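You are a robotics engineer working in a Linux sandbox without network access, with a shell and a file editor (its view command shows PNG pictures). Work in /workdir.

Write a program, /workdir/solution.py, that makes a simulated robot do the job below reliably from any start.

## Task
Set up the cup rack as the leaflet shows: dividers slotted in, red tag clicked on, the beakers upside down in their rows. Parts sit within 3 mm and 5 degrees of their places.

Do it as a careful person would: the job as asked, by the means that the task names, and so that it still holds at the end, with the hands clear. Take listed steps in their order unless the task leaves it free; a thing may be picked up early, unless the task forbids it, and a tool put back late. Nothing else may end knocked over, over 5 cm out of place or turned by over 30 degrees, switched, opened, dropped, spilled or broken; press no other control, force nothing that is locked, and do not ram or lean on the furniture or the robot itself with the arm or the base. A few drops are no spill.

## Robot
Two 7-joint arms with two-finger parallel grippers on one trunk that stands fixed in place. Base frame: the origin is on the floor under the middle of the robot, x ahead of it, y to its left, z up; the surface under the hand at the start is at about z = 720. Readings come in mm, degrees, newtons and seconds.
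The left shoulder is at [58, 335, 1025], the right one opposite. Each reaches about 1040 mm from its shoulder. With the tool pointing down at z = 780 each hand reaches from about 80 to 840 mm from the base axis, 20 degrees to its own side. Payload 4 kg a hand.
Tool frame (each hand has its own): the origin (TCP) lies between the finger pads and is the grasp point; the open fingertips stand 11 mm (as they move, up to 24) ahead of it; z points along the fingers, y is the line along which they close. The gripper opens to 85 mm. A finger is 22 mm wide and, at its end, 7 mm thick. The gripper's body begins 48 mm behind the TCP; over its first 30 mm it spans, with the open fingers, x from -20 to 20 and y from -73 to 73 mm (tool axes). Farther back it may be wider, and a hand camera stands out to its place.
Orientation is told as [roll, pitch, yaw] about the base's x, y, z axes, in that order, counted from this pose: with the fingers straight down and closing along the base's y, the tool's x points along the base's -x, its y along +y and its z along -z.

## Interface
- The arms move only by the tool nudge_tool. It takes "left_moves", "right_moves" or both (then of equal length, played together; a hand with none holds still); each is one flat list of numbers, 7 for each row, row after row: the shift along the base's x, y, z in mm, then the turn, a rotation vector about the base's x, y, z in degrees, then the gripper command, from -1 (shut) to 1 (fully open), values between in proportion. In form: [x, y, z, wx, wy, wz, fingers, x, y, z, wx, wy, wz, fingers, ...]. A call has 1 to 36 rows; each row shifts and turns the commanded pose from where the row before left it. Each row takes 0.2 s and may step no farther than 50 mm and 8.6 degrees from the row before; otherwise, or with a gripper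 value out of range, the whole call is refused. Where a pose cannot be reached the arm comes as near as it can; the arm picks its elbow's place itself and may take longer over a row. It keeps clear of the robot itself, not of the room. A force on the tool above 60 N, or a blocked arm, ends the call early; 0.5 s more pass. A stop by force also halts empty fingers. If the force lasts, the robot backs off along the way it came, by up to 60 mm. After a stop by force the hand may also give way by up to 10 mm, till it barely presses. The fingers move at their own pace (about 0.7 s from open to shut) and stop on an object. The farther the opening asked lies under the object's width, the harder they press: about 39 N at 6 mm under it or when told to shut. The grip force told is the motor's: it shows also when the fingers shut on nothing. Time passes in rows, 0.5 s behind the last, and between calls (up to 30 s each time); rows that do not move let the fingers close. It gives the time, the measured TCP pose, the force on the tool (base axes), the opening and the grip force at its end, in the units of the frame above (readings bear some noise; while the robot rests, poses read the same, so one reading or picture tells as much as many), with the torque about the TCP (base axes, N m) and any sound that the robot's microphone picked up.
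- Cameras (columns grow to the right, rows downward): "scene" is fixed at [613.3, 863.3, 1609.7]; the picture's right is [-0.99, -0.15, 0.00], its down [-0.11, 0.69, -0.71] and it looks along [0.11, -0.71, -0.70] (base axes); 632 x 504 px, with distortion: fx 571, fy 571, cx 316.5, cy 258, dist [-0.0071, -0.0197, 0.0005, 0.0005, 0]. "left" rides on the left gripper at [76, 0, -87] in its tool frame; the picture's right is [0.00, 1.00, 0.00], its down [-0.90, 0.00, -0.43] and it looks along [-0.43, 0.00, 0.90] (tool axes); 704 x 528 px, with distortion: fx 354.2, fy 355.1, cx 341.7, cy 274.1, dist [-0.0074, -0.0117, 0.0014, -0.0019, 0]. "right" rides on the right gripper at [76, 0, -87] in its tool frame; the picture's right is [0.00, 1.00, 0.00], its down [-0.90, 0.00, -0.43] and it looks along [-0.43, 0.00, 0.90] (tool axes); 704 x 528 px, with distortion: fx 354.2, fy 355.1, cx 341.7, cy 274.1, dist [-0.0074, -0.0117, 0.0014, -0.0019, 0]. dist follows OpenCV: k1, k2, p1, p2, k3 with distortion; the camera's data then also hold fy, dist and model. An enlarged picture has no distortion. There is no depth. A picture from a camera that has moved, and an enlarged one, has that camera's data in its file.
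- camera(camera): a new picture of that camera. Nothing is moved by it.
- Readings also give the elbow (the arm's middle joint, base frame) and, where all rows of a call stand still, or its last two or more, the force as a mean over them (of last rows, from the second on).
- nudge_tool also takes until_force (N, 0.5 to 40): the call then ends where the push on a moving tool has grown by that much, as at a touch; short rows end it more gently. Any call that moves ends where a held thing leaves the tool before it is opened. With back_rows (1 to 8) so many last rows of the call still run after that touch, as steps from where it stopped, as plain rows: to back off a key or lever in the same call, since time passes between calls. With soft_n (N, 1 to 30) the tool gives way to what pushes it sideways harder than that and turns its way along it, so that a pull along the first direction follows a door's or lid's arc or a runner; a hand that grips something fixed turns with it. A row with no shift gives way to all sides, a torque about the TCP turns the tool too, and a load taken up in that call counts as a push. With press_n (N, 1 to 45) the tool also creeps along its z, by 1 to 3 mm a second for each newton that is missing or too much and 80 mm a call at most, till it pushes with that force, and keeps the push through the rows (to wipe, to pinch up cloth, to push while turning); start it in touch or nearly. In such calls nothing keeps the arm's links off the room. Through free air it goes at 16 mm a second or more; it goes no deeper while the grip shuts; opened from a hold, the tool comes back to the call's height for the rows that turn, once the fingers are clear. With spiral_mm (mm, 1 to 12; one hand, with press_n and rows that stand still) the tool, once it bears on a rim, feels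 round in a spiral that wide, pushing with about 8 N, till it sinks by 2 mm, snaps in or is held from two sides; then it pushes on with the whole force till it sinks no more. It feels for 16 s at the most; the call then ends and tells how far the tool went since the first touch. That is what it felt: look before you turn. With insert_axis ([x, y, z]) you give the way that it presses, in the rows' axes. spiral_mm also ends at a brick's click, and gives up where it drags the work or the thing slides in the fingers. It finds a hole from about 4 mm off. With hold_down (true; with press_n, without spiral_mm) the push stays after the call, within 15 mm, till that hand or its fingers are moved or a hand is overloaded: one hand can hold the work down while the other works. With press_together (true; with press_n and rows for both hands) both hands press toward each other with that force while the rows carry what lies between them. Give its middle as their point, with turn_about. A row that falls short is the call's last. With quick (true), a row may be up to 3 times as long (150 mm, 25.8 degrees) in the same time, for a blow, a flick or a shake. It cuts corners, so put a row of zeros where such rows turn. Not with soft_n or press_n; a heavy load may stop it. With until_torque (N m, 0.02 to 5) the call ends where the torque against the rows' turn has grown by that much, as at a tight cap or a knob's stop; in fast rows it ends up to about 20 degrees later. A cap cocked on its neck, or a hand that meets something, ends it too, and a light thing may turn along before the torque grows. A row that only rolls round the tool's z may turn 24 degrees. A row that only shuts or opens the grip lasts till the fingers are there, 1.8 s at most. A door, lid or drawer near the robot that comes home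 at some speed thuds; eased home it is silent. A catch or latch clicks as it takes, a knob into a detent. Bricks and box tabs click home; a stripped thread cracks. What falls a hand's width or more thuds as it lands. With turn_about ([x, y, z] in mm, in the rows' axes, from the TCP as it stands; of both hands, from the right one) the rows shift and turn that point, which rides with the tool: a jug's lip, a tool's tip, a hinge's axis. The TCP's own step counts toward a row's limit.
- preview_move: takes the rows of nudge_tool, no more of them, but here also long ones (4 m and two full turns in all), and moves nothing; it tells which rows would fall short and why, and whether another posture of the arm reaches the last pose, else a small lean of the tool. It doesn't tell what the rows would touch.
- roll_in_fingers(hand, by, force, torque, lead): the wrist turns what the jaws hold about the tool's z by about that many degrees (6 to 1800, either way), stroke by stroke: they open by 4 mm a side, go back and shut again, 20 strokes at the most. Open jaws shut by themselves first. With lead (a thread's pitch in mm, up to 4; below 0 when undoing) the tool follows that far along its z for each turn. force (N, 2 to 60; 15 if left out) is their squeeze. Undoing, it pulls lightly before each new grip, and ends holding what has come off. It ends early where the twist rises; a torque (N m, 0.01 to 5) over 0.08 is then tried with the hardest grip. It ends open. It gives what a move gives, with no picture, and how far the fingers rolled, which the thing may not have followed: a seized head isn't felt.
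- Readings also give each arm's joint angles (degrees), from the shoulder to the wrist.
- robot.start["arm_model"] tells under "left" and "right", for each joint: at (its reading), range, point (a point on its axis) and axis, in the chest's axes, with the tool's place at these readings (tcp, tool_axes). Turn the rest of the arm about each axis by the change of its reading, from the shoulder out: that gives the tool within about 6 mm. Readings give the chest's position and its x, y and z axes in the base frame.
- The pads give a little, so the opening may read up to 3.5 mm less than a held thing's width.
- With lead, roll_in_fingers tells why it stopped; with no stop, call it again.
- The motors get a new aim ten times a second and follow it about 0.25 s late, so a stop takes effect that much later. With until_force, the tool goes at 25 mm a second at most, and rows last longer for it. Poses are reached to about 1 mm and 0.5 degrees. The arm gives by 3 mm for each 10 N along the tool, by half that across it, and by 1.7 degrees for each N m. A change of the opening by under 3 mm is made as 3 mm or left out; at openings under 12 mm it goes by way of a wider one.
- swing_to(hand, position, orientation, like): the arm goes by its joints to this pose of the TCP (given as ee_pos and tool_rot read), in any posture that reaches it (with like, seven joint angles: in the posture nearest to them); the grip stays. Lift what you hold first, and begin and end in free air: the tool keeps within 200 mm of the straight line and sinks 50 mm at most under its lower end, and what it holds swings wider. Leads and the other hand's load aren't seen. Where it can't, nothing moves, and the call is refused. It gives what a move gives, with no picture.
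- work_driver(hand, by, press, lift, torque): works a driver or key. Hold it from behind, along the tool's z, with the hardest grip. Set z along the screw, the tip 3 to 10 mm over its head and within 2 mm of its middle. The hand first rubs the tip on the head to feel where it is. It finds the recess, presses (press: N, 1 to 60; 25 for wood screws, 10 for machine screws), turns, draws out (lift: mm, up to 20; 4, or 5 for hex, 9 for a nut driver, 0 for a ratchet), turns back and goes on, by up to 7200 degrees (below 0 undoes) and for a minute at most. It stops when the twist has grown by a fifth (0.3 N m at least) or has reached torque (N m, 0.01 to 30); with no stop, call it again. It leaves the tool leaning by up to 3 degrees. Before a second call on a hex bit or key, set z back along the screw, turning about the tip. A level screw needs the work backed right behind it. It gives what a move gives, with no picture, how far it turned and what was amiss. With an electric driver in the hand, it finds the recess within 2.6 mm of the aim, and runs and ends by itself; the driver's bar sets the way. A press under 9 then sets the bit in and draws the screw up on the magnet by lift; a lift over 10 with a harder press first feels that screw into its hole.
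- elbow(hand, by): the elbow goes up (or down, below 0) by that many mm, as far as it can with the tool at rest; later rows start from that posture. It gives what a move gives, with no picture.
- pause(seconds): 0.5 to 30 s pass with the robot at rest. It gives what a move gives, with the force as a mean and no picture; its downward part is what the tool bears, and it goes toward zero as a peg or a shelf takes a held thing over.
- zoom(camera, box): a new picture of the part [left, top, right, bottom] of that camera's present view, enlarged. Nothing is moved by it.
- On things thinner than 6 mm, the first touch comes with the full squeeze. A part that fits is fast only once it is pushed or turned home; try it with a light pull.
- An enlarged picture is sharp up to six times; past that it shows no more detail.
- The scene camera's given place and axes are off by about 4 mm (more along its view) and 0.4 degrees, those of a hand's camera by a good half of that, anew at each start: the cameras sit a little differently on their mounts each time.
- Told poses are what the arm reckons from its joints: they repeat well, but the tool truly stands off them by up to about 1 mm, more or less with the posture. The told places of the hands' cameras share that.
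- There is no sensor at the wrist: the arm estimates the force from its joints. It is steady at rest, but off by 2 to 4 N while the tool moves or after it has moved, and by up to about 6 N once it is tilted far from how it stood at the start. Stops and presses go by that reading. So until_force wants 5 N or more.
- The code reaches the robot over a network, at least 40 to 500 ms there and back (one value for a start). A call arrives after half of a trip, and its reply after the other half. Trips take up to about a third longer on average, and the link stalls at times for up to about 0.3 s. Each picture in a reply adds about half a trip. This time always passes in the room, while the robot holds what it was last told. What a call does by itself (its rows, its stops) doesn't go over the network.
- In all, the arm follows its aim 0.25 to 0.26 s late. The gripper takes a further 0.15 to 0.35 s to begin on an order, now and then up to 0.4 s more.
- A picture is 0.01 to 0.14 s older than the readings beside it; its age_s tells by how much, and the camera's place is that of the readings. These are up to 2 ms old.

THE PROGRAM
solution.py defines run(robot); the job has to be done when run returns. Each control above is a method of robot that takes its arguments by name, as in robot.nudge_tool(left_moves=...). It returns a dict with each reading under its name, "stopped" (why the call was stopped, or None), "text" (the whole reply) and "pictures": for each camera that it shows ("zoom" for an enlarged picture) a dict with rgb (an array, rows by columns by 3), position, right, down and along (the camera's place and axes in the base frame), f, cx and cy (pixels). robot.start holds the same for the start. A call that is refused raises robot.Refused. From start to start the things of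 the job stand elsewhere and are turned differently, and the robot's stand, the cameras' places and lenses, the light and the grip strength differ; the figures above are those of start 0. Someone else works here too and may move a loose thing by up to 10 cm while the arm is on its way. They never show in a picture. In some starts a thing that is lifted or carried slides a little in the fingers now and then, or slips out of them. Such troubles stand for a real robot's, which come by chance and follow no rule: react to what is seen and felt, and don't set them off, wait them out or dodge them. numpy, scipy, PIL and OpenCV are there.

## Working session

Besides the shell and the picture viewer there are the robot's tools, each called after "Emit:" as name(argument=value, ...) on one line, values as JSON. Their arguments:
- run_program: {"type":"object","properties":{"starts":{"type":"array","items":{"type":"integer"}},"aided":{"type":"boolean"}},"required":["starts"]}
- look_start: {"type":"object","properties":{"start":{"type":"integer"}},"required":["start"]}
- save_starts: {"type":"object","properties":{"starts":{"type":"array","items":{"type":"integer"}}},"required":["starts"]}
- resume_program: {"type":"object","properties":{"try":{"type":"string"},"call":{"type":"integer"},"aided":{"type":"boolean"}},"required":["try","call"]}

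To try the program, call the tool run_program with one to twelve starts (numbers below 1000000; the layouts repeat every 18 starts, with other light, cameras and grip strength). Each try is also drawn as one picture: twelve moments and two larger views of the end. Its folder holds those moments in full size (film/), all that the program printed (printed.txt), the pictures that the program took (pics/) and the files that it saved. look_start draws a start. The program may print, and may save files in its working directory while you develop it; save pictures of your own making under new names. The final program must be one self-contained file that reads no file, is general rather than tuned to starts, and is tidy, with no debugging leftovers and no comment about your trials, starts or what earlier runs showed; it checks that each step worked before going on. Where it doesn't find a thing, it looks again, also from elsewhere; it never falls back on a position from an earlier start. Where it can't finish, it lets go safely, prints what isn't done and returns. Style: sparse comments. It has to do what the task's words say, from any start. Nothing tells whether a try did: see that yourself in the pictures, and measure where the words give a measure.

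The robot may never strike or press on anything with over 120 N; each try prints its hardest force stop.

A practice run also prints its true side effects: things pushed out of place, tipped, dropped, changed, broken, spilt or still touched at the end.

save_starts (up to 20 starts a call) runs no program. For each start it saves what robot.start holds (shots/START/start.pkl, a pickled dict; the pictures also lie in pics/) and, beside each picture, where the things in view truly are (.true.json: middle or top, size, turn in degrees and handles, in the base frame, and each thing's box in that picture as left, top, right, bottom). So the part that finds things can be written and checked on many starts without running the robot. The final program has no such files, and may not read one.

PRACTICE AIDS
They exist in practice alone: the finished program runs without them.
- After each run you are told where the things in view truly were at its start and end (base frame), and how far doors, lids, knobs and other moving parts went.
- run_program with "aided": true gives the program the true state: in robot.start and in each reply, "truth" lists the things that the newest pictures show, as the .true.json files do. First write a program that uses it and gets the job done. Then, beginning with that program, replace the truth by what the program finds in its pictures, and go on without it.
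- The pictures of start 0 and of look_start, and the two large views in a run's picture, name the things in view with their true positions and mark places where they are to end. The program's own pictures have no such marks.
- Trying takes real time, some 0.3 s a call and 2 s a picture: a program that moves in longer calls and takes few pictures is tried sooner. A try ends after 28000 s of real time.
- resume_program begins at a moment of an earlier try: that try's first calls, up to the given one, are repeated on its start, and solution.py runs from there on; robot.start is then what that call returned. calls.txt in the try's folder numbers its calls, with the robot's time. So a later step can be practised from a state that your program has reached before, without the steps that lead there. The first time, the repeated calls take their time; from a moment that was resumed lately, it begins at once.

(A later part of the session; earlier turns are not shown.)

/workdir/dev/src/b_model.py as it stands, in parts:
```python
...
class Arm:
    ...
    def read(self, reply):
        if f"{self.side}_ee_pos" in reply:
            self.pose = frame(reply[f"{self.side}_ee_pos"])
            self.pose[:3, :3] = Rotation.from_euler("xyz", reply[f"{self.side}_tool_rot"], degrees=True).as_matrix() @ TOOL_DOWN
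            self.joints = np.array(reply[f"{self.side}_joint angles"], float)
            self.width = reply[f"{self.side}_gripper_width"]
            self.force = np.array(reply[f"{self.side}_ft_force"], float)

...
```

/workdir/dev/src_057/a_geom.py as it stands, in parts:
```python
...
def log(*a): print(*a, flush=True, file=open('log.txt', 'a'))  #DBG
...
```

Emit:
run_program(starts=[430,431,432,433,434,435,436,437,438,439,440,441], aided=true)

```text
start 430: the program ran to its end; ended at 798 s after 382 calls; force stops 0; side effects: none; picture: runs/060_start430/film.png
truly, at the start (base frame, mm): 
truly, at the end (base frame, mm): cup rack middle [716.0, -66.0, 747.0], turned -90.0 degrees; long divider middle [690.0, -66.0, 749.0], turned 90.0 degrees; long divider middle [759.0, -66.0, 749.0], turned 90.0 degrees; short divider middle [724.0, 3.0, 749.0], turned -180.0 degrees; short divider middle [725.0, -66.0, 749.0], turned -180.0 degrees; short divider middle [725.0, -135.0, 749.0], turned 180.0 degrees; espresso beaker middle [656.0, -100.0, 765.0], turned 29.0 degrees; espresso beaker middle [656.0, -32.0, 765.0], turned 29.0 degrees; espresso beaker middle [656.0, 38.0, 765.0], turned 29.0 degrees; espresso beaker middle [656.0, -170.0, 765.0], turned 44.0 degrees; espresso beaker middle [725.0, 38.0, 765.0], turned 44.0 degrees; espresso beaker middle [726.0, -169.0, 765.0], turned 44.0 degrees; espresso beaker middle [725.0, -32.0, 765.0], turned 42.0 degrees; espresso beaker middle [725.0, -101.0, 765.0], turned 14.0 degrees; espresso beaker middle [794.0, -31.0, 765.0], turned 29.0 degrees; espresso beaker middle [794.0, -100.0, 765.0], turned 29.0 degrees
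the rack is set up

start 431: the program ran to its end; ended at 861 s after 454 calls; force stops 0; side effects: none; picture: runs/060_start431/film.png
truly, at the start (base frame, mm): cup rack middle [717.0, -116.0, 747.0], turned -90.0 degrees; long divider middle [744.0, 254.0, 747.0], turned 168.0 degrees; long divider middle [736.0, 217.0, 747.0], turned 168.0 degrees; short divider middle [763.0, 171.0, 747.0], turned 168.0 degrees; short divider middle [755.0, 131.0, 747.0], turned 168.0 degrees; short divider middle [746.0, 92.0, 747.0], turned 168.0 degrees; espresso beaker middle [617.0, -406.0, 763.0], turned 0.0 degrees; espresso beaker middle [617.0, -332.0, 763.0], turned 0.0 degrees; espresso beaker middle [763.0, -480.0, 763.0], turned 0.0 degrees; espresso beaker middle [617.0, -480.0, 763.0], turned 0.0 degrees; espresso beaker middle [836.0, -406.0, 763.0], turned 0.0 degrees; espresso beaker middle [836.0, -332.0, 763.0], turned 0.0 degrees; espresso beaker middle [763.0, -406.0, 763.0], turned 0.0 degrees; espresso beaker middle [763.0, -332.0, 763.0], turned 0.0 degrees; espresso beaker middle [690.0, -406.0, 763.0], turned 0.0 degrees; espresso beaker middle [690.0, -332.0, 763.0], turned 0.0 degrees
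truly, at the end (base frame, mm): cup rack middle [716.0, -113.0, 747.0], turned -90.0 degrees; long divider middle [690.0, -114.0, 749.0], turned 90.0 degrees; long divider middle [759.0, -113.0, 749.0], turned 90.0 degrees; short divider middle [724.0, -44.0, 749.0], turned -180.0 degrees; short divider middle [724.0, -114.0, 749.0], turned -180.0 degrees; short divider middle [725.0, -182.0, 749.0], turned -180.0 degrees; espresso beaker middle [655.0, -11.0, 765.0], turned 30.0 degrees; espresso beaker middle [655.0, -80.0, 765.0], turned 30.0 degrees; espresso beaker middle [655.0, -218.0, 765.0], turned -15.0 degrees; espresso beaker middle [657.0, -149.0, 765.0], turned 45.0 degrees; espresso beaker middle [726.0, -217.0, 765.0], turned 60.0 degrees; espresso beaker middle [725.0, -148.0, 765.0], turned 31.0 degrees; espresso beaker middle [724.0, -11.0, 765.0], turned 45.0 degrees; espresso beaker middle [724.0, -80.0, 765.0], turned 31.0 degrees; espresso beaker middle [794.0, -148.0, 765.0], turned 31.0 degrees; espresso beaker middle [794.0, -79.0, 765.0], turned 46.0 degrees
the rack is set up

start 432: the program ran to its end; ended at 863 s after 415 calls; force stops 0; side effects: none; picture: runs/060_start432/film.png
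truly, at the start (base frame, mm): 
truly, at the end (base frame, mm): cup rack middle [716.0, 35.0, 747.0], turned -90.0 degrees; long divider middle [759.0, 35.0, 749.0], turned 90.0 degrees; long divider middle [691.0, 35.0, 749.0], turned 90.0 degrees; short divider middle [726.0, 104.0, 749.0], turned 180.0 degrees; short divider middle [724.0, -34.0, 749.0], turned 180.0 degrees; short divider middle [725.0, 35.0, 749.0], turned 180.0 degrees; espresso beaker middle [656.0, 0.0, 765.0], turned 15.0 degrees; espresso beaker middle [656.0, 71.0, 765.0], turned 32.0 degrees; espresso beaker middle [655.0, 139.0, 765.0], turned 15.0 degrees; espresso beaker middle [656.0, -68.0, 765.0], turned 32.0 degrees; espresso beaker middle [724.0, 139.0, 765.0], turned 2.0 degrees; espresso beaker middle [725.0, 68.0, 765.0], turned 16.0 degrees; espresso beaker middle [725.0, -69.0, 765.0], turned 45.0 degrees; espresso beaker middle [725.0, 0.0, 765.0], turned 31.0 degrees; espresso beaker middle [794.0, -70.0, 765.0], turned 46.0 degrees; espresso beaker middle [794.0, 1.0, 765.0], turned 31.0 degrees
the rack is set up

start 433: the program ran to its end; ended at 998 s after 460 calls; force stops 0; side effects: none; picture: runs/060_start433/film.png
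truly, at the start (base frame, mm): 
truly, at the end (base frame, mm): cup rack middle [698.0, 40.0, 747.0], turned -93.0 degrees; long divider middle [741.0, 38.0, 749.0], turned 87.0 degrees; long divider middle [672.0, 41.0, 749.0], turned 87.0 degrees; short divider middle [710.0, 108.0, 749.0], turned 177.0 degrees; short divider middle [706.0, 39.0, 749.0], turned 177.0 degrees; short divider middle [703.0, -30.0, 749.0], turned 177.0 degrees; espresso beaker middle [640.0, 78.0, 765.0], turned 21.0 degrees; espresso beaker middle [644.0, 148.0, 765.0], turned 22.0 degrees; espresso beaker middle [631.0, -58.0, 765.0], turned 21.0 degrees; espresso beaker middle [637.0, 10.0, 765.0], turned 21.0 degrees; espresso beaker middle [714.0, 142.0, 765.0], turned 38.0 degrees; espresso beaker middle [700.0, -63.0, 765.0], turned 38.0 degrees; espresso beaker middle [705.0, 5.0, 765.0], turned 23.0 degrees; espresso beaker middle [708.0, 75.0, 765.0], turned 20.0 degrees; espresso beaker middle [778.0, 71.0, 765.0], turned 24.0 degrees; espresso beaker middle [774.0, 2.0, 765.0], turned 26.0 degrees
brown beaker 3: the right hand did not arrive (stopped in row 3 (right hand): the held thing left the tool; the commanded pose is now the measured one)
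the rack is set up

start 434: the program ran to its end; ended at 727 s after 399 calls; force stops 0; side effects: none; picture: runs/060_start434/film.png
truly, at the start (base frame, mm): cup rack middle [717.0, -16.0, 747.0], turned -90.0 degrees; long divider middle [715.0, 361.0, 747.0], turned -175.0 degrees; long divider middle [718.0, 323.0, 747.0], turned -175.0 degrees; short divider middle [757.0, 286.0, 747.0], turned -175.0 degrees; short divider middle [761.0, 247.0, 747.0], turned -175.0 degrees; short divider middle [764.0, 207.0, 747.0], turned -175.0 degrees; espresso beaker middle [617.0, -306.0, 763.0], turned 0.0 degrees; espresso beaker middle [617.0, -232.0, 763.0], turned 0.0 degrees; espresso beaker middle [763.0, -380.0, 763.0], turned 0.0 degrees; espresso beaker middle [617.0, -380.0, 763.0], turned 0.0 degrees; espresso beaker middle [836.0, -306.0, 763.0], turned 0.0 degrees; espresso beaker middle [836.0, -232.0, 763.0], turned 0.0 degrees; espresso beaker middle [763.0, -306.0, 763.0], turned 0.0 degrees; espresso beaker middle [763.0, -232.0, 763.0], turned 0.0 degrees; espresso beaker middle [690.0, -306.0, 763.0], turned 0.0 degrees; espresso beaker middle [690.0, -232.0, 763.0], turned 0.0 degrees
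truly, at the end (base frame, mm): cup rack middle [716.0, -16.0, 747.0], turned -90.0 degrees; long divider middle [759.0, -16.0, 749.0], turned 90.0 degrees; long divider middle [690.0, -16.0, 749.0], turned 90.0 degrees; short divider middle [724.0, 52.0, 749.0], turned -180.0 degrees; short divider middle [724.0, -17.0, 749.0], turned -180.0 degrees; short divider middle [724.0, -85.0, 749.0], turned -180.0 degrees; espresso beaker middle [655.0, -50.0, 765.0], turned 30.0 degrees; espresso beaker middle [656.0, 19.0, 765.0], turned 30.0 degrees; espresso beaker middle [656.0, 87.0, 765.0], turned 31.0 degrees; espresso beaker middle [656.0, -119.0, 765.0], turned 30.0 degrees; espresso beaker middle [725.0, -50.0, 765.0], turned 15.0 degrees; espresso beaker middle [726.0, -118.0, 765.0], turned 43.0 degrees; espresso beaker middle [724.0, 88.0, 765.0], turned 45.0 degrees; espresso beaker middle [725.0, 18.0, 765.0], turned 29.0 degrees; espresso beaker middle [794.0, -51.0, 765.0], turned 30.0 degrees; espresso beaker middle [794.0, 19.0, 765.0], turned 45.0 degrees
the rack is set up

start 435: the program ran to its end; ended at 871 s after 430 calls; force stops 0; side effects: none; picture: runs/060_start435/film.png
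truly, at the start (base frame, mm): 
truly, at the end (base frame, mm): cup rack middle [714.0, -16.0, 747.0], turned -90.0 degrees; long divider middle [757.0, -16.0, 749.0], turned 90.0 degrees; long divider middle [688.0, -16.0, 749.0], turned 90.0 degrees; short divider middle [723.0, 53.0, 749.0], turned 180.0 degrees; short divider middle [723.0, -16.0, 749.0], turned 180.0 degrees; short divider middle [722.0, -85.0, 749.0], turned -180.0 degrees; espresso beaker middle [653.0, -50.0, 765.0], turned 28.0 degrees; espresso beaker middle [654.0, 18.0, 765.0], turned 27.0 degrees; espresso beaker middle [655.0, 87.0, 765.0], turned 37.0 degrees; espresso beaker middle [652.0, -118.0, 765.0], turned 28.0 degrees; espresso beaker middle [725.0, 88.0, 765.0], turned 37.0 degrees; espresso beaker middle [721.0, -120.0, 765.0], turned 44.0 degrees; espresso beaker middle [722.0, -49.0, 765.0], turned 28.0 degrees; espresso beaker middle [722.0, 19.0, 765.0], turned 29.0 degrees; espresso beaker middle [792.0, -51.0, 765.0], turned 26.0 degrees; espresso beaker middle [791.0, 18.0, 765.0], turned 28.0 degrees
white beaker 1: the right hand did not arrive (stopped in row 10 (right hand): the held thing left the tool; the commanded pose is now the measured one)
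the rack is set up

start 436: the program ran to its end; ended at 845 s after 416 calls; force stops 0; side effects: none; picture: runs/060_start436/film.png
truly, at the start (base frame, mm): 
truly, at the end (base frame, mm): cup rack middle [716.0, 34.0, 747.0], turned -90.0 degrees; long divider middle [759.0, 34.0, 749.0], turned 90.0 degrees; long divider middle [690.0, 35.0, 749.0], turned 90.0 degrees; short divider middle [724.0, 104.0, 749.0], turned 180.0 degrees; short divider middle [724.0, 35.0, 749.0], turned 180.0 degrees; short divider middle [725.0, -35.0, 749.0], turned 180.0 degrees; espresso beaker middle [655.0, 68.0, 765.0], turned 32.0 degrees; espresso beaker middle [655.0, 0.0, 765.0], turned 16.0 degrees; espresso beaker middle [656.0, 137.0, 765.0], turned 16.0 degrees; espresso beaker middle [655.0, -68.0, 765.0], turned 22.0 degrees; espresso beaker middle [724.0, 137.0, 765.0], turned 17.0 degrees; espresso beaker middle [725.0, 69.0, 765.0], turned 16.0 degrees; espresso beaker middle [725.0, -69.0, 765.0], turned 45.0 degrees; espresso beaker middle [725.0, 0.0, 765.0], turned 32.0 degrees; espresso beaker middle [793.0, -69.0, 765.0], turned 46.0 degrees; espresso beaker middle [793.0, 0.0, 765.0], turned 31.0 degrees
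red tag: the left hand did not arrive (stopped in row 5 (left hand): the held thing left the tool; the commanded pose is now the measured one)
solution.py:2002: UserWarning: Gimbal lock detected. Setting third angle to zero since it is not possible to uniquely determine all angles.
  return self.take(transfers(self.world, self.arms, part, goals, choices))
the rack is set up

start 437: the program ran to its end; ended at 777 s after 423 calls; force stops 0; side effects: none; picture: runs/060_start437/film.png
truly, at the start (base frame, mm): 
truly, at the end (base frame, mm): cup rack middle [716.0, -16.0, 747.0], turned -90.0 degrees; long divider middle [759.0, -15.0, 749.0], turned 90.0 degrees; long divider middle [690.0, -15.0, 749.0], turned 90.0 degrees; short divider middle [725.0, 53.0, 749.0], turned -180.0 degrees; short divider middle [724.0, -16.0, 749.0], turned 180.0 degrees; short divider middle [725.0, -84.0, 749.0], turned 180.0 degrees; espresso beaker middle [656.0, -50.0, 765.0], turned 28.0 degrees; espresso beaker middle [657.0, 88.0, 765.0], turned 13.0 degrees; espresso beaker middle [656.0, 18.0, 765.0], turned 29.0 degrees; espresso beaker middle [655.0, -119.0, 765.0], turned 28.0 degrees; espresso beaker middle [724.0, -49.0, 765.0], turned 14.0 degrees; espresso beaker middle [724.0, -119.0, 765.0], turned 43.0 degrees; espresso beaker middle [725.0, 88.0, 765.0], turned 28.0 degrees; espresso beaker middle [725.0, 20.0, 765.0], turned 28.0 degrees; espresso beaker middle [793.0, 19.0, 765.0], turned 44.0 degrees; espresso beaker middle [793.0, -49.0, 765.0], turned 13.0 degrees
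the rack is set up

start 438: the program ran to its end; ended at 842 s after 411 calls; force stops 0; side effects: none; picture: runs/060_start438/film.png
truly, at the start (base frame, mm): 
truly, at the end (base frame, mm): cup rack middle [705.0, -7.0, 747.0], turned -87.0 degrees; long divider middle [748.0, -4.0, 749.0], turned 93.0 degrees; long divider middle [679.0, -8.0, 749.0], turned 93.0 degrees; short divider middle [709.0, 63.0, 749.0], turned -177.0 degrees; short divider middle [713.0, -6.0, 749.0], turned -177.0 degrees; short divider middle [717.0, -75.0, 749.0], turned -177.0 degrees; espresso beaker middle [647.0, -44.0, 765.0], turned 32.0 degrees; espresso beaker middle [642.0, 25.0, 765.0], turned 33.0 degrees; espresso beaker middle [640.0, 93.0, 765.0], turned 33.0 degrees; espresso beaker middle [650.0, -113.0, 765.0], turned -13.0 degrees; espresso beaker middle [709.0, 97.0, 765.0], turned 33.0 degrees; espresso beaker middle [720.0, -109.0, 765.0], turned 47.0 degrees; espresso beaker middle [716.0, -41.0, 765.0], turned 32.0 degrees; espresso beaker middle [711.0, 29.0, 765.0], turned 32.0 degrees; espresso beaker middle [789.0, -106.0, 765.0], turned -7.0 degrees; espresso beaker middle [777.0, 101.0, 765.0], turned 11.0 degrees
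brown beaker 2: it is not where it was taken to be
the rack is set up

start 439: the program ran to its end; ended at 2040 s after 594 calls; force stops 0; side effects: none; picture: runs/060_start439/film.png
truly, at the start (base frame, mm): 
truly, at the end (base frame, mm): 
red tag: the rack is no longer where it was
red tag: the left hand did not arrive (stopped in row 9 (left hand): the held thing left the tool; the commanded pose is now the measured one)
red tag: the left hand did not arrive (stopped in row 7 (left hand): the force on the tool changed by as much as was asked; the commanded pose now lies on the row's line, as far along as the tool got)
red tag: the rack is no longer where it was
red tag: the rack is no longer where it was
red tag: the rack is no longer where it was
red tag: the rack is no longer where it was
red tag: the rack is no longer where it was
red tag: the rack is no longer where it was
red tag: the rack is no longer where it was
red tag: the rack is no longer where it was
red tag: the rack is no longer where it was
red tag: the rack is no longer where it was
red tag: the rack is no longer where it was
stopped: the red tag could not be put in
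Traceback
not done: red tag, brown beaker 1, brown beaker 2, brown beaker 3, brown beaker 4, green beaker 1, green beaker 2, green beaker 3, green beaker 4, white beaker 1, white beaker 2, white beaker 3, white beaker 4

start 440: the program ran to its end; ended at 875 s after 434 calls; force stops 0; side effects: none; picture: runs/060_start440/film.png
truly, at the start (base frame, mm): cup rack middle [717.0, -16.0, 747.0], turned -90.0 degrees; long divider middle [727.0, 356.0, 747.0], turned 180.0 degrees; long divider middle [727.0, 318.0, 747.0], turned 180.0 degrees; short divider middle [763.0, 278.0, 747.0], turned 180.0 degrees; short divider middle [763.0, 238.0, 747.0], turned 180.0 degrees; short divider middle [763.0, 198.0, 747.0], turned 180.0 degrees; espresso beaker middle [617.0, -306.0, 763.0], turned 0.0 degrees; espresso beaker middle [617.0, -232.0, 763.0], turned 0.0 degrees; espresso beaker middle [763.0, -380.0, 763.0], turned 0.0 degrees; espresso beaker middle [617.0, -380.0, 763.0], turned 0.0 degrees; espresso beaker middle [836.0, -306.0, 763.0], turned 0.0 degrees; espresso beaker middle [836.0, -232.0, 763.0], turned 0.0 degrees; espresso beaker middle [763.0, -306.0, 763.0], turned 0.0 degrees; espresso beaker middle [763.0, -232.0, 763.0], turned 0.0 degrees; espresso beaker middle [690.0, -306.0, 763.0], turned 0.0 degrees; espresso beaker middle [690.0, -232.0, 763.0], turned 0.0 degrees
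truly, at the end (base frame, mm): cup rack middle [716.0, -16.0, 747.0], turned -90.0 degrees; long divider middle [759.0, -16.0, 749.0], turned 90.0 degrees; long divider middle [690.0, -16.0, 749.0], turned 90.0 degrees; short divider middle [724.0, 52.0, 749.0], turned -180.0 degrees; short divider middle [724.0, -17.0, 749.0], turned -180.0 degrees; short divider middle [725.0, -85.0, 749.0], turned -180.0 degrees; espresso beaker middle [655.0, -51.0, 765.0], turned 31.0 degrees; espresso beaker middle [655.0, 18.0, 765.0], turned 32.0 degrees; espresso beaker middle [656.0, 87.0, 765.0], turned 29.0 degrees; espresso beaker middle [656.0, -120.0, 765.0], turned 31.0 degrees; espresso beaker middle [725.0, -51.0, 765.0], turned 15.0 degrees; espresso beaker middle [725.0, -119.0, 765.0], turned 45.0 degrees; espresso beaker middle [724.0, 87.0, 765.0], turned 46.0 degrees; espresso beaker middle [724.0, 18.0, 765.0], turned 30.0 degrees; espresso beaker middle [793.0, 18.0, 765.0], turned 46.0 degrees; espresso beaker middle [793.0, -51.0, 765.0], turned 14.0 degrees
the rack is set up

start 441: the program ran to its end; ended at 877 s after 473 calls; force stops 0; side effects: none; picture: runs/060_start441/film.png
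truly, at the start (base frame, mm): cup rack middle [682.0, -116.0, 747.0], turned -90.0 degrees; long divider middle [723.0, 253.0, 747.0], turned -178.0 degrees; long divider middle [725.0, 215.0, 747.0], turned -178.0 degrees; short divider middle [762.0, 176.0, 747.0], turned -178.0 degrees; short divider middle [764.0, 136.0, 747.0], turned -178.0 degrees; short divider middle [765.0, 96.0, 747.0], turned -178.0 degrees; espresso beaker middle [617.0, -406.0, 763.0], turned 0.0 degrees; espresso beaker middle [617.0, -332.0, 763.0], turned 0.0 degrees; espresso beaker middle [763.0, -480.0, 763.0], turned 0.0 degrees; espresso beaker middle [617.0, -480.0, 763.0], turned 0.0 degrees; espresso beaker middle [836.0, -406.0, 763.0], turned 0.0 degrees; espresso beaker middle [836.0, -332.0, 763.0], turned 0.0 degrees; espresso beaker middle [763.0, -406.0, 763.0], turned 0.0 degrees; espresso beaker middle [763.0, -332.0, 763.0], turned 0.0 degrees; espresso beaker middle [690.0, -406.0, 763.0], turned 0.0 degrees; espresso beaker middle [690.0, -332.0, 763.0], turned 0.0 degrees
truly, at the end (base frame, mm): cup rack middle [680.0, -116.0, 747.0], turned -90.0 degrees; long divider middle [654.0, -116.0, 749.0], turned 90.0 degrees; long divider middle [723.0, -115.0, 749.0], turned 90.0 degrees; short divider middle [688.0, -47.0, 749.0], turned -180.0 degrees; short divider middle [688.0, -116.0, 749.0], turned -180.0 degrees; short divider middle [689.0, -185.0, 749.0], turned -180.0 degrees; espresso beaker middle [620.0, -81.0, 765.0], turned 45.0 degrees; espresso beaker middle [620.0, -13.0, 765.0], turned 30.0 degrees; espresso beaker middle [620.0, -218.0, 765.0], turned -15.0 degrees; espresso beaker middle [620.0, -150.0, 765.0], turned 45.0 degrees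; espresso beaker middle [689.0, -220.0, 765.0], turned 60.0 degrees; espresso beaker middle [688.0, -150.0, 765.0], turned 158.0 degrees; espresso beaker middle [689.0, -12.0, 765.0], turned 45.0 degrees; espresso beaker middle [689.0, -81.0, 765.0], turned 30.0 degrees; espresso beaker middle [757.0, -12.0, 765.0], turned 30.0 degrees; espresso beaker middle [758.0, -81.0, 765.0], turned 31.0 degrees
right short divider: the left hand did not arrive (stopped in row 3 (left hand): the held thing left the tool; the commanded pose is now the measured one)
right short divider: the left hand did not arrive (stopped in row 3 (left hand): the held thing left the tool; the commanded pose is now the measured one)
green beaker 3: the right hand did not arrive (stopped in row 8 (right hand): the held thing left the tool; the commanded pose is now the measured one)
the rack is set up
```

```bash
cd /workdir && grep -h TRUE runs/060_start4*/log.txt; n=$(grep -n "seated left short" runs/060_start439/log.txt | head -1 | cut -d: -f1); sed -n "$((n-4)),$((n+125))p" runs/060_start439/log.txt | cut -c1-200
```

```text
TRUE 68.4 0.7 0.7 67.5 0.6 0.6 0.7 1.6 0.5 0.7 0.6 0.7
TRUE 68.6 1.1 0.7 68.2 1.2 1.1 0.3 0.8 0.7 0.5 1.4 1.4
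TRUE 70.5 68.2 0.8 1.3 1.6 1.5 0.5 0.7 1.5 1.2 0.8 0.5
TRUE 66.8 1.3 1.0 69.9 2.2 1.4 0.5 1.5 2.1 1.0 2.1 2.7
TRUE 68.3 1.2 0.8 67.5 0.9 0.9 1.2 2.5 1.0 1.4 1.1 1.2
TRUE 67.2 0.8 0.6 68.9 1.8 1.0 1.5 1.1 1.2 0.9 0.4 1.4
TRUE 69.9 68.6 0.3 0.2 1.4 0.5 0.8 1.1 1.4 1.5 0.5 0.6
TRUE 68.9 0.7 1.2 69.2 0.1 0.9 1.0 0.3 1.1 1.4 0.6 0.4
TRUE 1.0 68.6 68.2 1.1 1.8 0.6 1.0 0.9 1.7 0.6 0.8 0.5
TRUE 69.0 0.4 0.4 68.3 0.5 0.5 0.7 1.2 0.5 0.5 0.4 0.8
TRUE 0.1 0.7 69.1 68.7 1.0 0.8 0.6 0.8 1.0 0.9 0.7 1.5
  #111 223.4 move right 3 rows to [ 629.2 -387.1  799.8] off [-1.2 -0.5 -0.6] 0.53 w 19.8 F [-1.3  2.5  0.1] q [  8.  45.  13.  91.   3.  35. -47.]   
  #112 224.3 move right 2 rows to [ 629.2 -387.1  848.2] off [-0.9 -0.4 -0.4] 0.53 w 19.8 F [-2.3  2.  -1.4] q [  8.  41.  14.  89.   3.  42. -46.]   
  rack [583.39, -439.39, 718.82] ypr [-135.55, 0.09, -0.56] share 0.90
  rack [585.5, -444.34, 719.55] ypr [-135.22, 0.01, 0.12] share 0.79
seated left short divider [-0.03, -0.37, -0.15] ypr [-0.02, -0.03, -0.14] share 0.85
CHECKPOINT 114
  #115 231.3 move right 7 rows to [ 538.8 -268.6  876. ] off [-0.3 -0.4  0.3] 0.60 w 85.1 F [-0.2  0.8 -1.1] q [ -0.  25. -10. 114.  11.  23.  -8.]   
  study tag [521.24, -259.25, 735.63] ypr [-179.96, -14.06, -128.08] votes [1.14] [17.] eye [ 582.  -259.3  980.6]
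  #117 237.2 move right 16 rows to [374.9 -79.2 868.4] off [-0.1  0.2 -0.1] 0.54 w 85.1 F [-0.7 -0.1  0.1] q [ 72.  27.  14. 121.  44.  37. -91.]   
  study tag [518.42, -258.59, 724.96] ypr [89.27, 0.35, 91.37] votes [1.1] [16.4] eye [400.6 -47.6 974.6]
     [518.87, -259.04, 723.88] ypr [89.36, -0.59, 90.94] ['0.99 1.9', '0.99 -2.9', '0.98 -3.2', '0.98 -3.5']
found tag [518.87, -259.04, 726.0] ypr [89.36, -0.0, 90.0]  mouth 179.36346897224985
effort inf
efforts [[16.8 17.4 14.9  inf  inf  inf  inf  inf  inf  inf 11.4 12. ]
 [16.8 17.4 18.7  inf  inf  inf  inf  inf  inf  inf 11.4 12. ]
 [13.5 16.5  inf  inf  inf  inf  inf  inf  inf  inf 12.4 13.1]
 [18.4 17.   inf  inf  inf  inf  inf  inf  inf  inf 13.  13.9]]
  #119 265.4 move left 18 rows to [452.4 109.7 980. ] off [1.8 0.5 0.1] 0.18 w 85.1 F [1.5 0.6 0.9] q [  75.   25.   65.  102.  150.  -60. -150.]   
  #120 268.8 move right 13 rows to [ 518.9 -259.   845. ] off [ 0.1 -0.1 -0.1] 0.39 w 43.2 F [-1.2  3.  -1.8] q [ 16.  35.  12. 100. -10.  47. -90.]   
take tag right cost 17.0 [518.87, -259.04, 726.0] ypr [89.36, -0.0, 90.0] -> [522.51, -257.99, 726.27] ypr [89.3, -0.0, 90.0] share 1.00 hold [0.0, 24.0, 0.0] ypr [180.0, 0.0, -90.0] 30.0
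  #122 269.9 move right 2 rows to [ 522.5 -258.   780.3] off [ 0.5  0.2 -0.2] 0.47 w 43.2 F [-0.2  1.4 -0.1] q [ 16.  42.  11. 101. -12.  38. -88.]   
  #123 271.7 move right 6 rows to [ 522.1 -258.1  750.3] off [-0.5  0.4 -0.6] 0.54 w 43.2 F [0.3 1.9 0. ] q [ 15.  45.  10. 102. -13.  34. -88.] {'until_force': 8}  
  #124 273.1 move right 1 rows to [ 522.1 -258.1  750.3] off [-0.3  0.5  0. ] 0.54 w 30.1 F [-0.7  1.8  1.7] q [ 15.  45.  10. 102. -13.  34. -88.]   
  gripped at 273.1
  #125 274.4 move right 4 rows to [ 522.5 -258.   765.3] off [ 0.2 -0.1  0.2] 0.54 w 30.1 F [-0.8  2.  -1.6] q [ 15.  43.  10. 102. -13.  36. -88.] {'until_force': 25}  
  #126 275.8 move right 4 rows to [ 522.5 -258.   845. ] off [-0.5  0.2  0.3] 0.49 w 30.1 F [-2.4  1.7 -2.5] q [ 17.  35.  13.  99. -10.  48. -90.]   
  #127 279.2 move right 14 rows to [ 518.9 -259.   845. ] off [0.  0.5 0.2] 0.69 w 30.1 F [-2.1  2.1 -1.8] q [  4.  35.  -7.  99.   5.  47. -29.]   
  #128 282.8 move right 4 rows to [ 518.3 -259.6  775. ] off [ 0.1  0.3 -0. ] 0.51 w 30.1 F [ 0.3  1.8 -2.1] q [  5.  42.  -6. 102.   8.  37. -31.] {'until_force': 10}  
  #129 284.5 move right 6 rows to [ 518.3 -259.6  748. ] off [-0.   0.2  2.4] 0.51 w 30.1 F [-1.4  1.8  2.8] q [  5.  45.  -6. 102.   8.  34. -31.] {'until_force': 7}  
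  #130 285.9 move right 1 rows to [ 518.3 -259.6  748. ] off [-0.1  0.2  2.3] 0.51 w 42.9 F [-0.7  2.4 -1.2] q [  5.  45.  -6. 102.   8.  34. -31.]   
  #131 287.1 move right 3 rows to [ 518.3 -259.5  778. ] off [-0.3  0.8  0.5] 0.41 w 42.9 F [-0.8  2.1 -1.9] q [  5.  42.  -6. 102.   8.  38. -30.]   
  #132 288.0 move right 2 rows to [ 518.3 -259.5  845.3] off [-0.5  0.6  0.9] 0.47 w 42.9 F [-1.8  1.6 -2. ] q [  4.  35.  -7.  99.   6.  47. -29.]   
  #133 290.1 move right 4 rows to [ 532.8 -233.7  875.5] off [-0.5  0.9  0.3] 0.52 w 85.1 F [-0.6  2.  -1.9] q [  5.  25. -10. 114.  16.  22. -18.]   
  study tag [518.93, -258.69, 734.59] ypr [75.68, 16.19, 103.67] votes [1.22] [18.3] eye [ 574.9 -223.2  980.5]
  #135 294.4 move right 8 rows to [ 470.1 -448.4  888. ] off [-0.4  0.4  0.6] 0.39 w 85.1 F [-0.1  1.9 -1.1] q [-30.  24.  -9. 110.  -8.  41.  -8.]   
  study tag [518.7, -259.33, 727.9] ypr [-14.65, 1.6, -90.24] votes [1.16] [17.4] eye [ 519.1 -500.1  976.3]
     [518.02, -258.05, 723.44] ypr [-14.88, 1.52, -88.39] ['0.96 4.2', '0.96 -2.3', '0.96 -2.6', '0.95 -3.0']
found tag [518.02, -258.05, 726.0] ypr [165.1, -0.0, 90.0]  mouth -104.89912588389073
effort 12.142970867409971
efforts [[17.6 18.2 18.9  inf  inf  inf  inf  inf  inf  inf 12.1 12.3]
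 [17.5 18.2 19.4  inf  inf  inf  inf  inf  inf  inf 12.2 12.3]
 [18.8 19.3  inf  inf  inf  inf  inf  inf  inf  inf 13.2 13.5]
 [19.6 20.1  inf  inf  inf  inf  inf  inf  inf  inf 13.7 14.5]]
  #137 309.3 move right 8 rows to [ 285.1 -725.   980. ] off [-0.8  0.   0.1] 0.65 w 85.1 F [-0.2  3.5 -2. ] q [-56.  17.   6. 100.  -2.  54.   2.]   
  #138 312.8 move left 14 rows to [ 522.7 -240.4  845.3] off [ 1.4  0.5 -0.4] 0.27 w 39.0 F [ 1.  -2.6 -1.4] q [ 40.  62.  16.  65. 105. -63. -67.]   
take tag left cost 12.1 [518.02, -258.05, 726.0] ypr [165.1, -0.0, 90.0] -> [521.72, -263.18, 726.27] ypr [165.41, -0.0, 90.0] share 1.00 hold [-0.0, 19.35, 18.31] ypr [90.0, 40.0, 180.0] 30
  #140 314.1 move left 2 rows to [ 526.3 -245.5  775.6] off [ 2.2  0.6 -0. ] 0.24 w 39.0 F [ 1.1 -2.3 -1.2] q [ 39.  69.  14.  62. 102. -60. -62.]   
  #141 316.1 move left 7 rows to [ 524.7 -245.9  745.6] off [2.  0.1 0.2] 0.17 w 39.0 F [ 1.5 -3.   1.2] q [ 39.  72.  13.  62. 101. -59. -60.] {'until_force': 8}  
  #142 317.2 move left 1 rows to [ 524.7 -245.9  745.6] off [1.9 0.2 0.1] 0.28 w 30.1 F [ 1.4 -3.   1.2] q [ 39.  72.  13.  62. 101. -59. -60.]   
  gripped at 317.2
  #143 318.8 move left 4 rows to [ 526.3 -245.5  760.6] off [1.8 0.2 0.4] 0.24 w 30.1 F [ 1.1 -2.3 -0.2] q [ 39.  70.  14.  62. 102. -60. -61.] {'until_force': 25}  
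  #144 320.1 move left 4 rows to [ 526.3 -245.5  845.3] off [ 1.5 -0.   0.1] 0.29 w 30.1 F [ 0.8 -3.2 -1. ] q [ 40.  62.  16.  62. 106. -64. -68.]   
  #145 325.5 move left 24 rows to [ 416.9 -412.6  847. ] off [ 2.  -1.5  0.6] 0.24 w 30.1 F [ 1.4 -1.2  0.8] q [ 84.  63.  37.  59. 152. -28. -11.]   
  side view (array([ 400.3, -564. ,  939.2]), np.float64(18.0)) now False 5.5
  #146 333.7 move right 33 rows to [ 400.3 -564.   939.2] off [ 0.   0.1 -0.5] 0.55 w 85.1 F [-1.3  1.5 -3.1] q [-67.  46. -34.  78.  -2.  88. 134.]   
  rack [583.17, -442.82, 718.69] ypr [-135.53, -0.18, -0.23] share 0.78
  rack [583.16, -444.38, 713.9] ypr [-135.79, 0.06, 0.32] share 0.91
  held [0.83, 0.9, -0.1] ypr [-0.24, 0.22, 0.16] share 0.94 views 2
  #149 338.9 move left 3 rows to [ 415.9 -416.8  810.9] off [ 1.5 -1.7  0.3] 0.25 w 30.1 F [-0.5 -1.7  0.8] q [ 85.  67.  36.  59. 150. -25. -11.]   
  #150 339.6 move left 1 rows to [ 414.7 -415.5  810.9] off [ 1.5 -1.5  0.3] 0.24 w 30.1 F [ 0.  -1.1  0.3] q [ 85.  66.  36.  60. 150. -24. -11.]   
  #151 341.4 move left 6 rows to [ 414.7 -415.5  783.9] off [ 2.4 -1.4  3.5] 0.29 w 30.1 F [-0.8  0.9  5.9] q [ 85.  68.  36.  60. 149. -22. -10.] {'until_force': 8}  
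  height 1.458080233698638
  #152 342.4 move left 2 rows to [ 414.7 -415.5  780.9] off [ 2.4 -1.5  6.5] 0.33 w 30.1 F [-2.3  4.1  9.5] q [ 85.  68.  36.  60. 149. -22. -10.]   
  #153 343.5 move left 3 rows to [ 414.5 -415.   777.9] off [ 2.5 -1.9  9.4] 0.52 w 30.1 F [-1.4  2.4 10.8] q [ 85.  68.  36.  60. 149. -21. -10.]   
  #154 344.7 move left 3 rows to [ 414.4 -414.8  774.9] off [ 2.5 -2.1 12.3] 0.68 w 30.1 F [-2.3  4.4 13.9] q [ 85.  68.  36.  61. 149. -21. -10.]   
  #155 345.9 move left 3 rows to [ 414.2 -414.3  771.9] off [ 2.7 -2.7 15.2] 0.76 w 30.1 F [-3.2  6.3 17.2] q [ 85.  68.  36.  61. 149. -21. -10.]   
  #156 347.1 move left 3 rows to [ 413.8 -413.5  768.9] off [ 3.  -3.4 18.1] 1.06 w 30.1 F [-2.6  5.4 19.6] q [ 85.  68.  35.  61. 149. -20. -10.]   
  #157 348.2 move left 3 rows to [ 413.5 -412.8  765.9] off [ 3.4 -4.  21.2] 1.37 w 30.1 F [-3.6  6.1 22.2] q [ 85.  68.  35.  61. 149. -19. -10.]   
  #158 349.4 move left 3 rows to [ 413.1 -412.   762.9] off [ 3.8 -4.9 24.1] 1.65 w 30.1 F [-3.6  7.5 25.2] q [ 85.  68.  35.  62. 149. -19. -10.]   
  #159 350.6 move left 3 rows to [ 412.7 -411.   759.9] off [ 4.1 -5.8 26.9] 1.96 w 30.1 F [-2.9  6.6 27.5] q [ 85.  68.  35.  62. 148. -18. -10.]   
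  #160 351.7 move left 3 rows to [ 412.4 -410.2  756.9] off [ 4.5 -6.7 29.8] 2.27 w 30.1 F [-3.6  6.8 30.1] q [ 85.  68.  35.  62. 148. -18.  -9.]   
  #161 352.9 move left 3 rows to [ 412.  -409.3  753.9] off [ 4.7 -7.6 32.3] 2.60 w 30.1 F [-3.3  6.5 32.4] q [ 85.  68.  35.  63. 148. -17.  -9.]   
  #162 354.9 move left 7 rows to [ 416.7 -416.9  786.2] off [ 0.8 -0.8  1.5] 0.28 w 30.1 F [-3.4  2.1  5.2] q [ 85.  69.  36.  60. 148. -22. -10.]   
  #163 357.0 move left 7 rows to [ 416.7 -416.9  847. ] off [ 2.8 -0.8  0.3] 0.33 w 30.1 F [ 0.2 -1.7  0.6] q [ 85.  64.  39.  58. 149. -29.  -9.]   
  side view (array([ 401.3, -566.9,  939.8]), np.float64(8.9)) now True 8.4
  rack [583.84, -443.34, 718.79] ypr [-135.42, -0.2, -0.23] share 0.78
  rack [583.66, -445.34, 714.84] ypr [-135.7, 0.08, 0.38] share 0.89
  held [-0.24, 0.47, -0.62] ypr [-0.09, 0.07, 1.79] share 0.95 views 2
  #166 363.2 move left 3 rows to [ 416.6 -417.4  811.1] off [ 2.7 -0.5 -0.2] 0.35 w 30.1 F [ 0.6 -1.   0.8] q [ 86.  67.  37.  61. 148. -22. -10.]   
  #167 364.0 move left 1 rows to [ 414.5 -417.1  811.1] off [ 2.2 -1.1  0.3] 0.33 w 30.1 F [ 1.1 -0.6  1.1] q [ 86.  67.  38.  61. 148. -22. -10.]   
  #168 365.7 move left 6 rows to [ 414.5 -417.1  784.1] off [ 2.8 -0.7 16.5] 0.42 w 30.1 F [0.4 0.  1.9] q [ 86.  68.  37.  62. 147. -20.  -9.] {'until_force': 8} stopped in row 6 (left hand): the for
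  #169 369.9 move left 1 rows to [ 417.3 -417.8  800.6] off [ -1.8   2.6 -13.7] 0.97 w 30.1 F [1.8 0.2 3.1] q [ 87.  69.  37.  64. 146. -17.  -8.] {'press_n': 12, 'spiral_mm': 3, 'insert_axis': [0.0, 
  height 0.7930034504491914
  #170 370.8 move left 2 rows to [ 415.5 -415.2  783.9] off [0.1 0.  2.9] 0.20 w 30.1 F [1.2 1.3 6.1] q [ 87.  69.  37.  64. 146. -16.  -8.]   
  #171 372.0 move left 3 rows to [ 415.4 -415.   780.9] off [ 0.2 -0.3  5.7] 0.32 w 30.1 F [0.3 3.2 9.3] q [ 87.  69.  37.  64. 146. -16.  -8.]   
  #172 373.3 move left 3 rows to [ 415.2 -414.6  777.9] off [ 0.4 -1.   8.5] 0.41 w 30.1 F [-0.6  5.1 12.4] q [ 87.  69.  37.  64. 146. -16.  -8.]   
  #173 374.4 move left 3 rows to [ 414.8 -413.8  774.9] off [ 0.7 -1.7 11.3] 0.83 w 30.1 F [-0.6  4.6 14.9] q [ 87.  69.  37.  64. 146. -15.  -8.]   
  #174 375.6 move left 3 rows to [ 414.5 -413.2  771.9] off [ 1.  -2.3 14.1] 0.93 w 30.1 F [-1.3  6.1 18.1] q [ 87.  69.  37.  65. 146. -15.  -8.]   
  #175 376.9 move left 3 rows to [ 414.  -412.3  768.9] off [ 1.5 -3.2 17. ] 1.33 w 30.1 F [-1.   5.8 20.6] q [ 87.  69.  36.  65. 146. -14.  -8.]   
  #176 378.1 move left 3 rows to [ 413.6 -411.5  765.9] off [ 2.  -3.9 19.7] 1.64 w 30.1 F [-0.9  5.2 22.5] q [ 87.  69.  36.  65. 145. -13.  -8.]   
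  #177 379.3 move left 3 rows to [ 413.2 -410.7  762.9] off [ 2.4 -4.8 22.6] 1.84 w 30.1 F [-1.6  6.6 25.1] q [ 87.  69.  36.  65. 145. -13.  -7.]   
  #178 380.5 move left 3 rows to [ 412.7 -409.8  759.9] off [ 2.9 -5.7 25.4] 2.14 w 30.1 F [-1.1  5.7 27.4] q [ 87.  69.  36.  66. 145. -12.  -7.]   
  #179 381.7 move left 3 rows to [ 412.2 -408.9  756.9] off [ 3.4 -6.5 27.9] 2.44 w 30.1 F [-0.9  6.2 29.7] q [ 87.  69.  36.  66. 145. -12.  -7.]   
  #180 383.4 move left 6 rows to [ 415.6 -415.4  784.8] off [ 0.9 -0.7  0.2] 0.47 w 30.1 F [1.1 1.  4.6] q [ 87.  69.  37.  64. 145. -16.  -7.]   heard: snap
  #181 385.4 move left 7 rows to [ 415.6 -415.4  847. ] off [ 0.5 -1.  -1. ] 0.54 w 30.1 F [ 0.7 -1.2 -4.7] q [ 87.  64.  40.  63. 146. -23.  -7.]   
  side view (array([ 398. , -566. ,  938.7]), np.float64(8.9)) now True 8.5
  rack [587.8, -442.71, 712.93] ypr [-135.8, -0.24, -0.84] share 0.30
TROUBLE red tag: the rack is no longer where it was
CHECKPOINT 182
  #183 403.1 move right 25 rows to [ 483.  -489.2  980. ] off [-0.3  0.4 -1.7] 0.44 w 85.1 F [-1.1  2.9 -0.1] q [-25.  17.  -6. 101.   3.  53.  -2.]   
  #184 405.5 move left 25 rows to [ 526.3 -245.5  845.3] off [ -76.6 -116.    13.8] 96.89 w 19.8 F [ 0.3 -0.3  0.8] q [ 73.  61.  36.  53. 135. -49. -28.]  stopped in row 9 (left hand): the held thing
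TROUBLE red tag: the left hand did not arrive (stopped in row 9 (left hand): the held thing left the tool; the commanded pose is now the measured one)
CHECKPOINT 184
  #185 406.7 move left 1 rows to [ 449.7 -361.5  859.1] off [-0.2 -0.1  0. ] 0.10 w 39.0 F [ 0.5 -0.1  0.7] q [ 73.  61.  36.  53. 135. -49. -28.]   
  #186 407.9 move left 3 rows to [ 449.8 -350.   886.8] off [-0.6 -0.2 -0.5] 0.10 w 39.0 F [ 0.  -0.9 -0.6] q [ 73.  58.  37.  55. 136. -50. -27.]   
  #187 408.7 move left 1 rows to [ 449.8 -350.   896.8] off [-0.7  0.1 -0.6] 0.12 w 38.7 F [-0.5 -0.9 -1. ] q [ 73.  58.  37.  54. 136. -52. -28.]   
  #188 409.9 move right 3 rows to [ 533.1 -432.9 1035.5] off [-0.5  1.3 -0.9] 0.44 w 85.1 F [-0.9  1.8 -1.2] q [-19.  15.  -9.  93.   4.  58.  -3.]   
  rack [577.13, -426.53, 718.67] ypr [-134.64, -0.16, -0.16] share 0.62
  #190 427.5 move left 16 rows to [ 425.5 -239.6  868. ] off [-0.2 -0.  -0.4] 0.37 w 85.1 F [ 1.  -0.7  0.1] q [  81.   47.   44.   94.  100.  -33. -109.]   
  study tag [451.09, -394.08, 771.91] ypr [176.53, -89.25, -130.77] votes [1.24] [18.6] eye [ 430.  -253.7  981.5]
  #192 431.1 move right 4 rows to [ 486.2 -443.   882.5] off [-1.   0.9 -2.3] 0.41 w 85.1 F [-1.6  2.3 -1. ] q [-21.  26.  -8. 107.   5.  42.   2.]   
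  study tag [450.85, -393.89, 772.48] ypr [127.61, -88.44, -81.86] votes [1.04] [15.7] eye [ 552.3 -449.8  971.5]
     [450.14, -394.51, 770.14] ypr [-134.66, -1.04, -178.31] ['0.99 0.3', '0.99 -0.0', '0.99 -1.5', '0.99 -1.6']
  #194 436.5 move right 4 rows to [ 546.7 -280.9  895.4] off [-1.  -0.5 -2. ] 0.47 w 85.1 F [-1.2  2.6 -0.3] q [  1.  36.  -7.  86.   5.  63. -19.]   
  study tag [450.34, -392.71, 773.32] ypr [47.71, -2.13, 2.81] votes [0.86] [12.9] eye [ 627.1 -290.3  971.8]
     [449.51, -393.71, 770.36] ypr [-134.83, -0.93, -178.29] ['1.00 0.5', '1.00 -0.0', '1.00 -1.5', '1.00 -1.7']
  #196 443.1 move left 7 rows to [ 345.9 -362.5  866. ] off [-0.1 -0.8  0. ] 0.06 w 85.1 F [-0.1  0.1 -0.3] q [  77.   60.   41.   55.  122.  -63. -109.]   
  study tag [450.37, -394.05, 772.16] ypr [-133.49, -1.1, -179.02] votes [0.9] [13.5] eye [ 328.5 -395.   974.7]
     [449.55, -394.48, 769.92] ypr [-134.74, -0.7, -178.5] ['1.00 0.6', '1.00 -0.0', '1.00 -1.5', '1.00 -1.6']
found tag [449.55, -394.48, 769.92] ypr [45.26, 0.7, 178.5] stray mouth 110.33748977795477
effort inf
efforts [[12.6 17.5 18.2  inf  inf  inf  inf  inf  inf  inf 11.7 13.7]
 [17.9 18.2  inf  inf  inf  inf  inf  inf  inf  inf 12.5 14.8]
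 [12.3 19.1  inf  inf  inf  inf  inf  inf  inf  inf 13.  13.9]]
  #198 469.7 move right 11 rows to [ 349.4 -680.   980. ] off [ 1.1  0.9 -1.4] 0.50 w 85.1 F [-1.8  3.7  0.9] q [-43.  17.   9. 101.  -3.  53.   3.]   
  #199 472.7 move left 6 rows to [ 444.7 -372.4  851.8] off [-0.2 -0.9 -1. ] 0.20 w 0.0 F [ 0.5 -1.1  0.4] q [  65.   73.   46.   24.  122.  -76. -136.]   
drag [449.53, -380.0, 811.81] ypr [-90.0, -20.0, 180.0] [-0.2 40.   0. ]
  #200 473.5 move left 1 rows to [ 449.5 -380.   826.8] off [ 0.8 -1.4  3.1] 0.32 w 0.0 F [ 1.2 -1.   2.2] q [  64.   76.   46.   20.  122.  -75. -137.]   
  #201 474.8 move left 4 rows to [ 449.5 -380.   806.8] off [ 0.1 -1.   1.8] 0.14 w 0.0 F [-0.1  1.3  2.3] q [  64.   77.   46.   22.  121.  -73. -136.] {'until_force': 5}  
  #202 477.0 move left 8 rows to [ 449.3 -340.   806.8] off [ -0.   -0.9 -16.6] 0.26 w 0.0 F [ 1.  -1.4  0.7] q [  68.   71.   45.   43.  120.  -65. -123.] {'press_n': 7, 'insert_axis': [0.0, 0.0, -1.
```

```bash
cd /workdir && grep -h -o "heard:.*" runs/0[3-6]*/log.txt | sort | uniq -c; python3 - <<'E'
import glob,re
out=[]
for f in sorted(glob.glob('/workdir/runs/0[2-6]*/log.txt')):
    L=open(f).read().splitlines()
    for i,l in enumerate(L):
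        if 'heard: snap' in l:
            j=i
            while j>0 and not L[j].startswith('  height'): j-=1
            F=[float(re.search(r' F \[(.*?)\]',x).group(1).split()[2]) for x in L[j+1:i+1] if ' F [' in x]
            out.append((max(F) if F else 0,len(F),f.split('/')[-2]))
print(sorted(out))
E
grep -h "heard: [^st]" runs/0[3-6]*/log.txt | cut -c1-60,150-260 | head
```

```text
      1 heard: pop
     43 heard: snap
      9 heard: thud
      2 heard: thud, thud
      1 heard: thud, thud, thud
      1 heard: thud, thud, thud, thud
[(9.1, 1, '028_start42'), (15.6, 3, '028_start46'), (16.7, 7, '041_start403'), (16.8, 4, '022_start32'), (17.9, 3, '029_start107'), (18.2, 6, '025_start7'), (18.6, 4, '029_start102'), (19.1, 4, '029_start108'), (19.4, 5, '022_start31'), (19.5, 4, '041_start300'), (20.2, 5, '020_start8'), (20.3, 5, '025_start3'), (20.4, 3, '041_start400'), (20.6, 4, '040_start300'), (20.6, 4, '051_start416'), (21.0, 4, '029_start100'), (21.0, 4, '060_start440'), (21.3, 6, '047_start406'), (21.5, 6, '022_start33'), (21.6, 3, '060_start436'), (22.0, 8, '033_start115'), (22.2, 8, '046_start421'), (22.3, 6, '029_start104'), (22.4, 7, '046_start406'), (22.8, 4, '033_start112'), (22.8, 5, '060_start441'), (22.9, 4, '051_start415'), (23.1, 5, '028_start51'), (23.7, 6, '022_start20'), (23.8, 5, '041_start404'), (23.8, 5, '060_start438'), (24.0, 6, '032_start111'), (24.1, 6, '060_start437'), (24.3, 5, '029_start103'), (24.3, 6, '060_start433'), (24.4, 9, '046_start411'), (24.8, 6, '060_start432'), (24.8, 7, '033_start117'), (24.9, 8, '020_start16'), (25.0, 5, '032_start110'), (25.0, 5, '040_start305'), (25.0, 6, '060_start434'), (25.1, 5, '034_start118'), (26.0, 4, '047_start410'), (26.0, 7, '022_start27'), (26.3, 8, '060_start431'), (26.5, 7, '029_start106'),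 (27.0, 7, '025_start0'), (27.7, 8, '020_start22'), (27.9, 6, '032_start109'), (28.3, 8, '028_start45'), (28.4, 7, '046_start405'), (28.6, 7, '060_start430'), (28.6, 8, '033_start116'), (28.7, 9, '029_start105'), (29.0, 6, '033_start114'), (29.4, 7, '041_start402'), (29.7, 11, '060_start439'), (30.0, 9, '060_start435'), (30.1, 7, '051_start402'), (30.2, 6, '034_start119'), (30.3, 8, '020_start18'), (30.6, 10, '029_start101'), (30.8, 9, '025_start2'), (31.7, 9, '028_start44'), (32.0, 7, '020_start17'), (32.3, 7, '032_start113'), (32.5, 9, '051_start408'), (32.7, 9, '025_start4'), (33.3, 9, '041_start401'), (33.4, 10, '046_start407'), (33.7, 8, '047_start409'), (34.7, 8, '028_start41')]
  #220 549.9 move left 26 rows to [ 539.5 -234.7  842.8] off heard: pop
```

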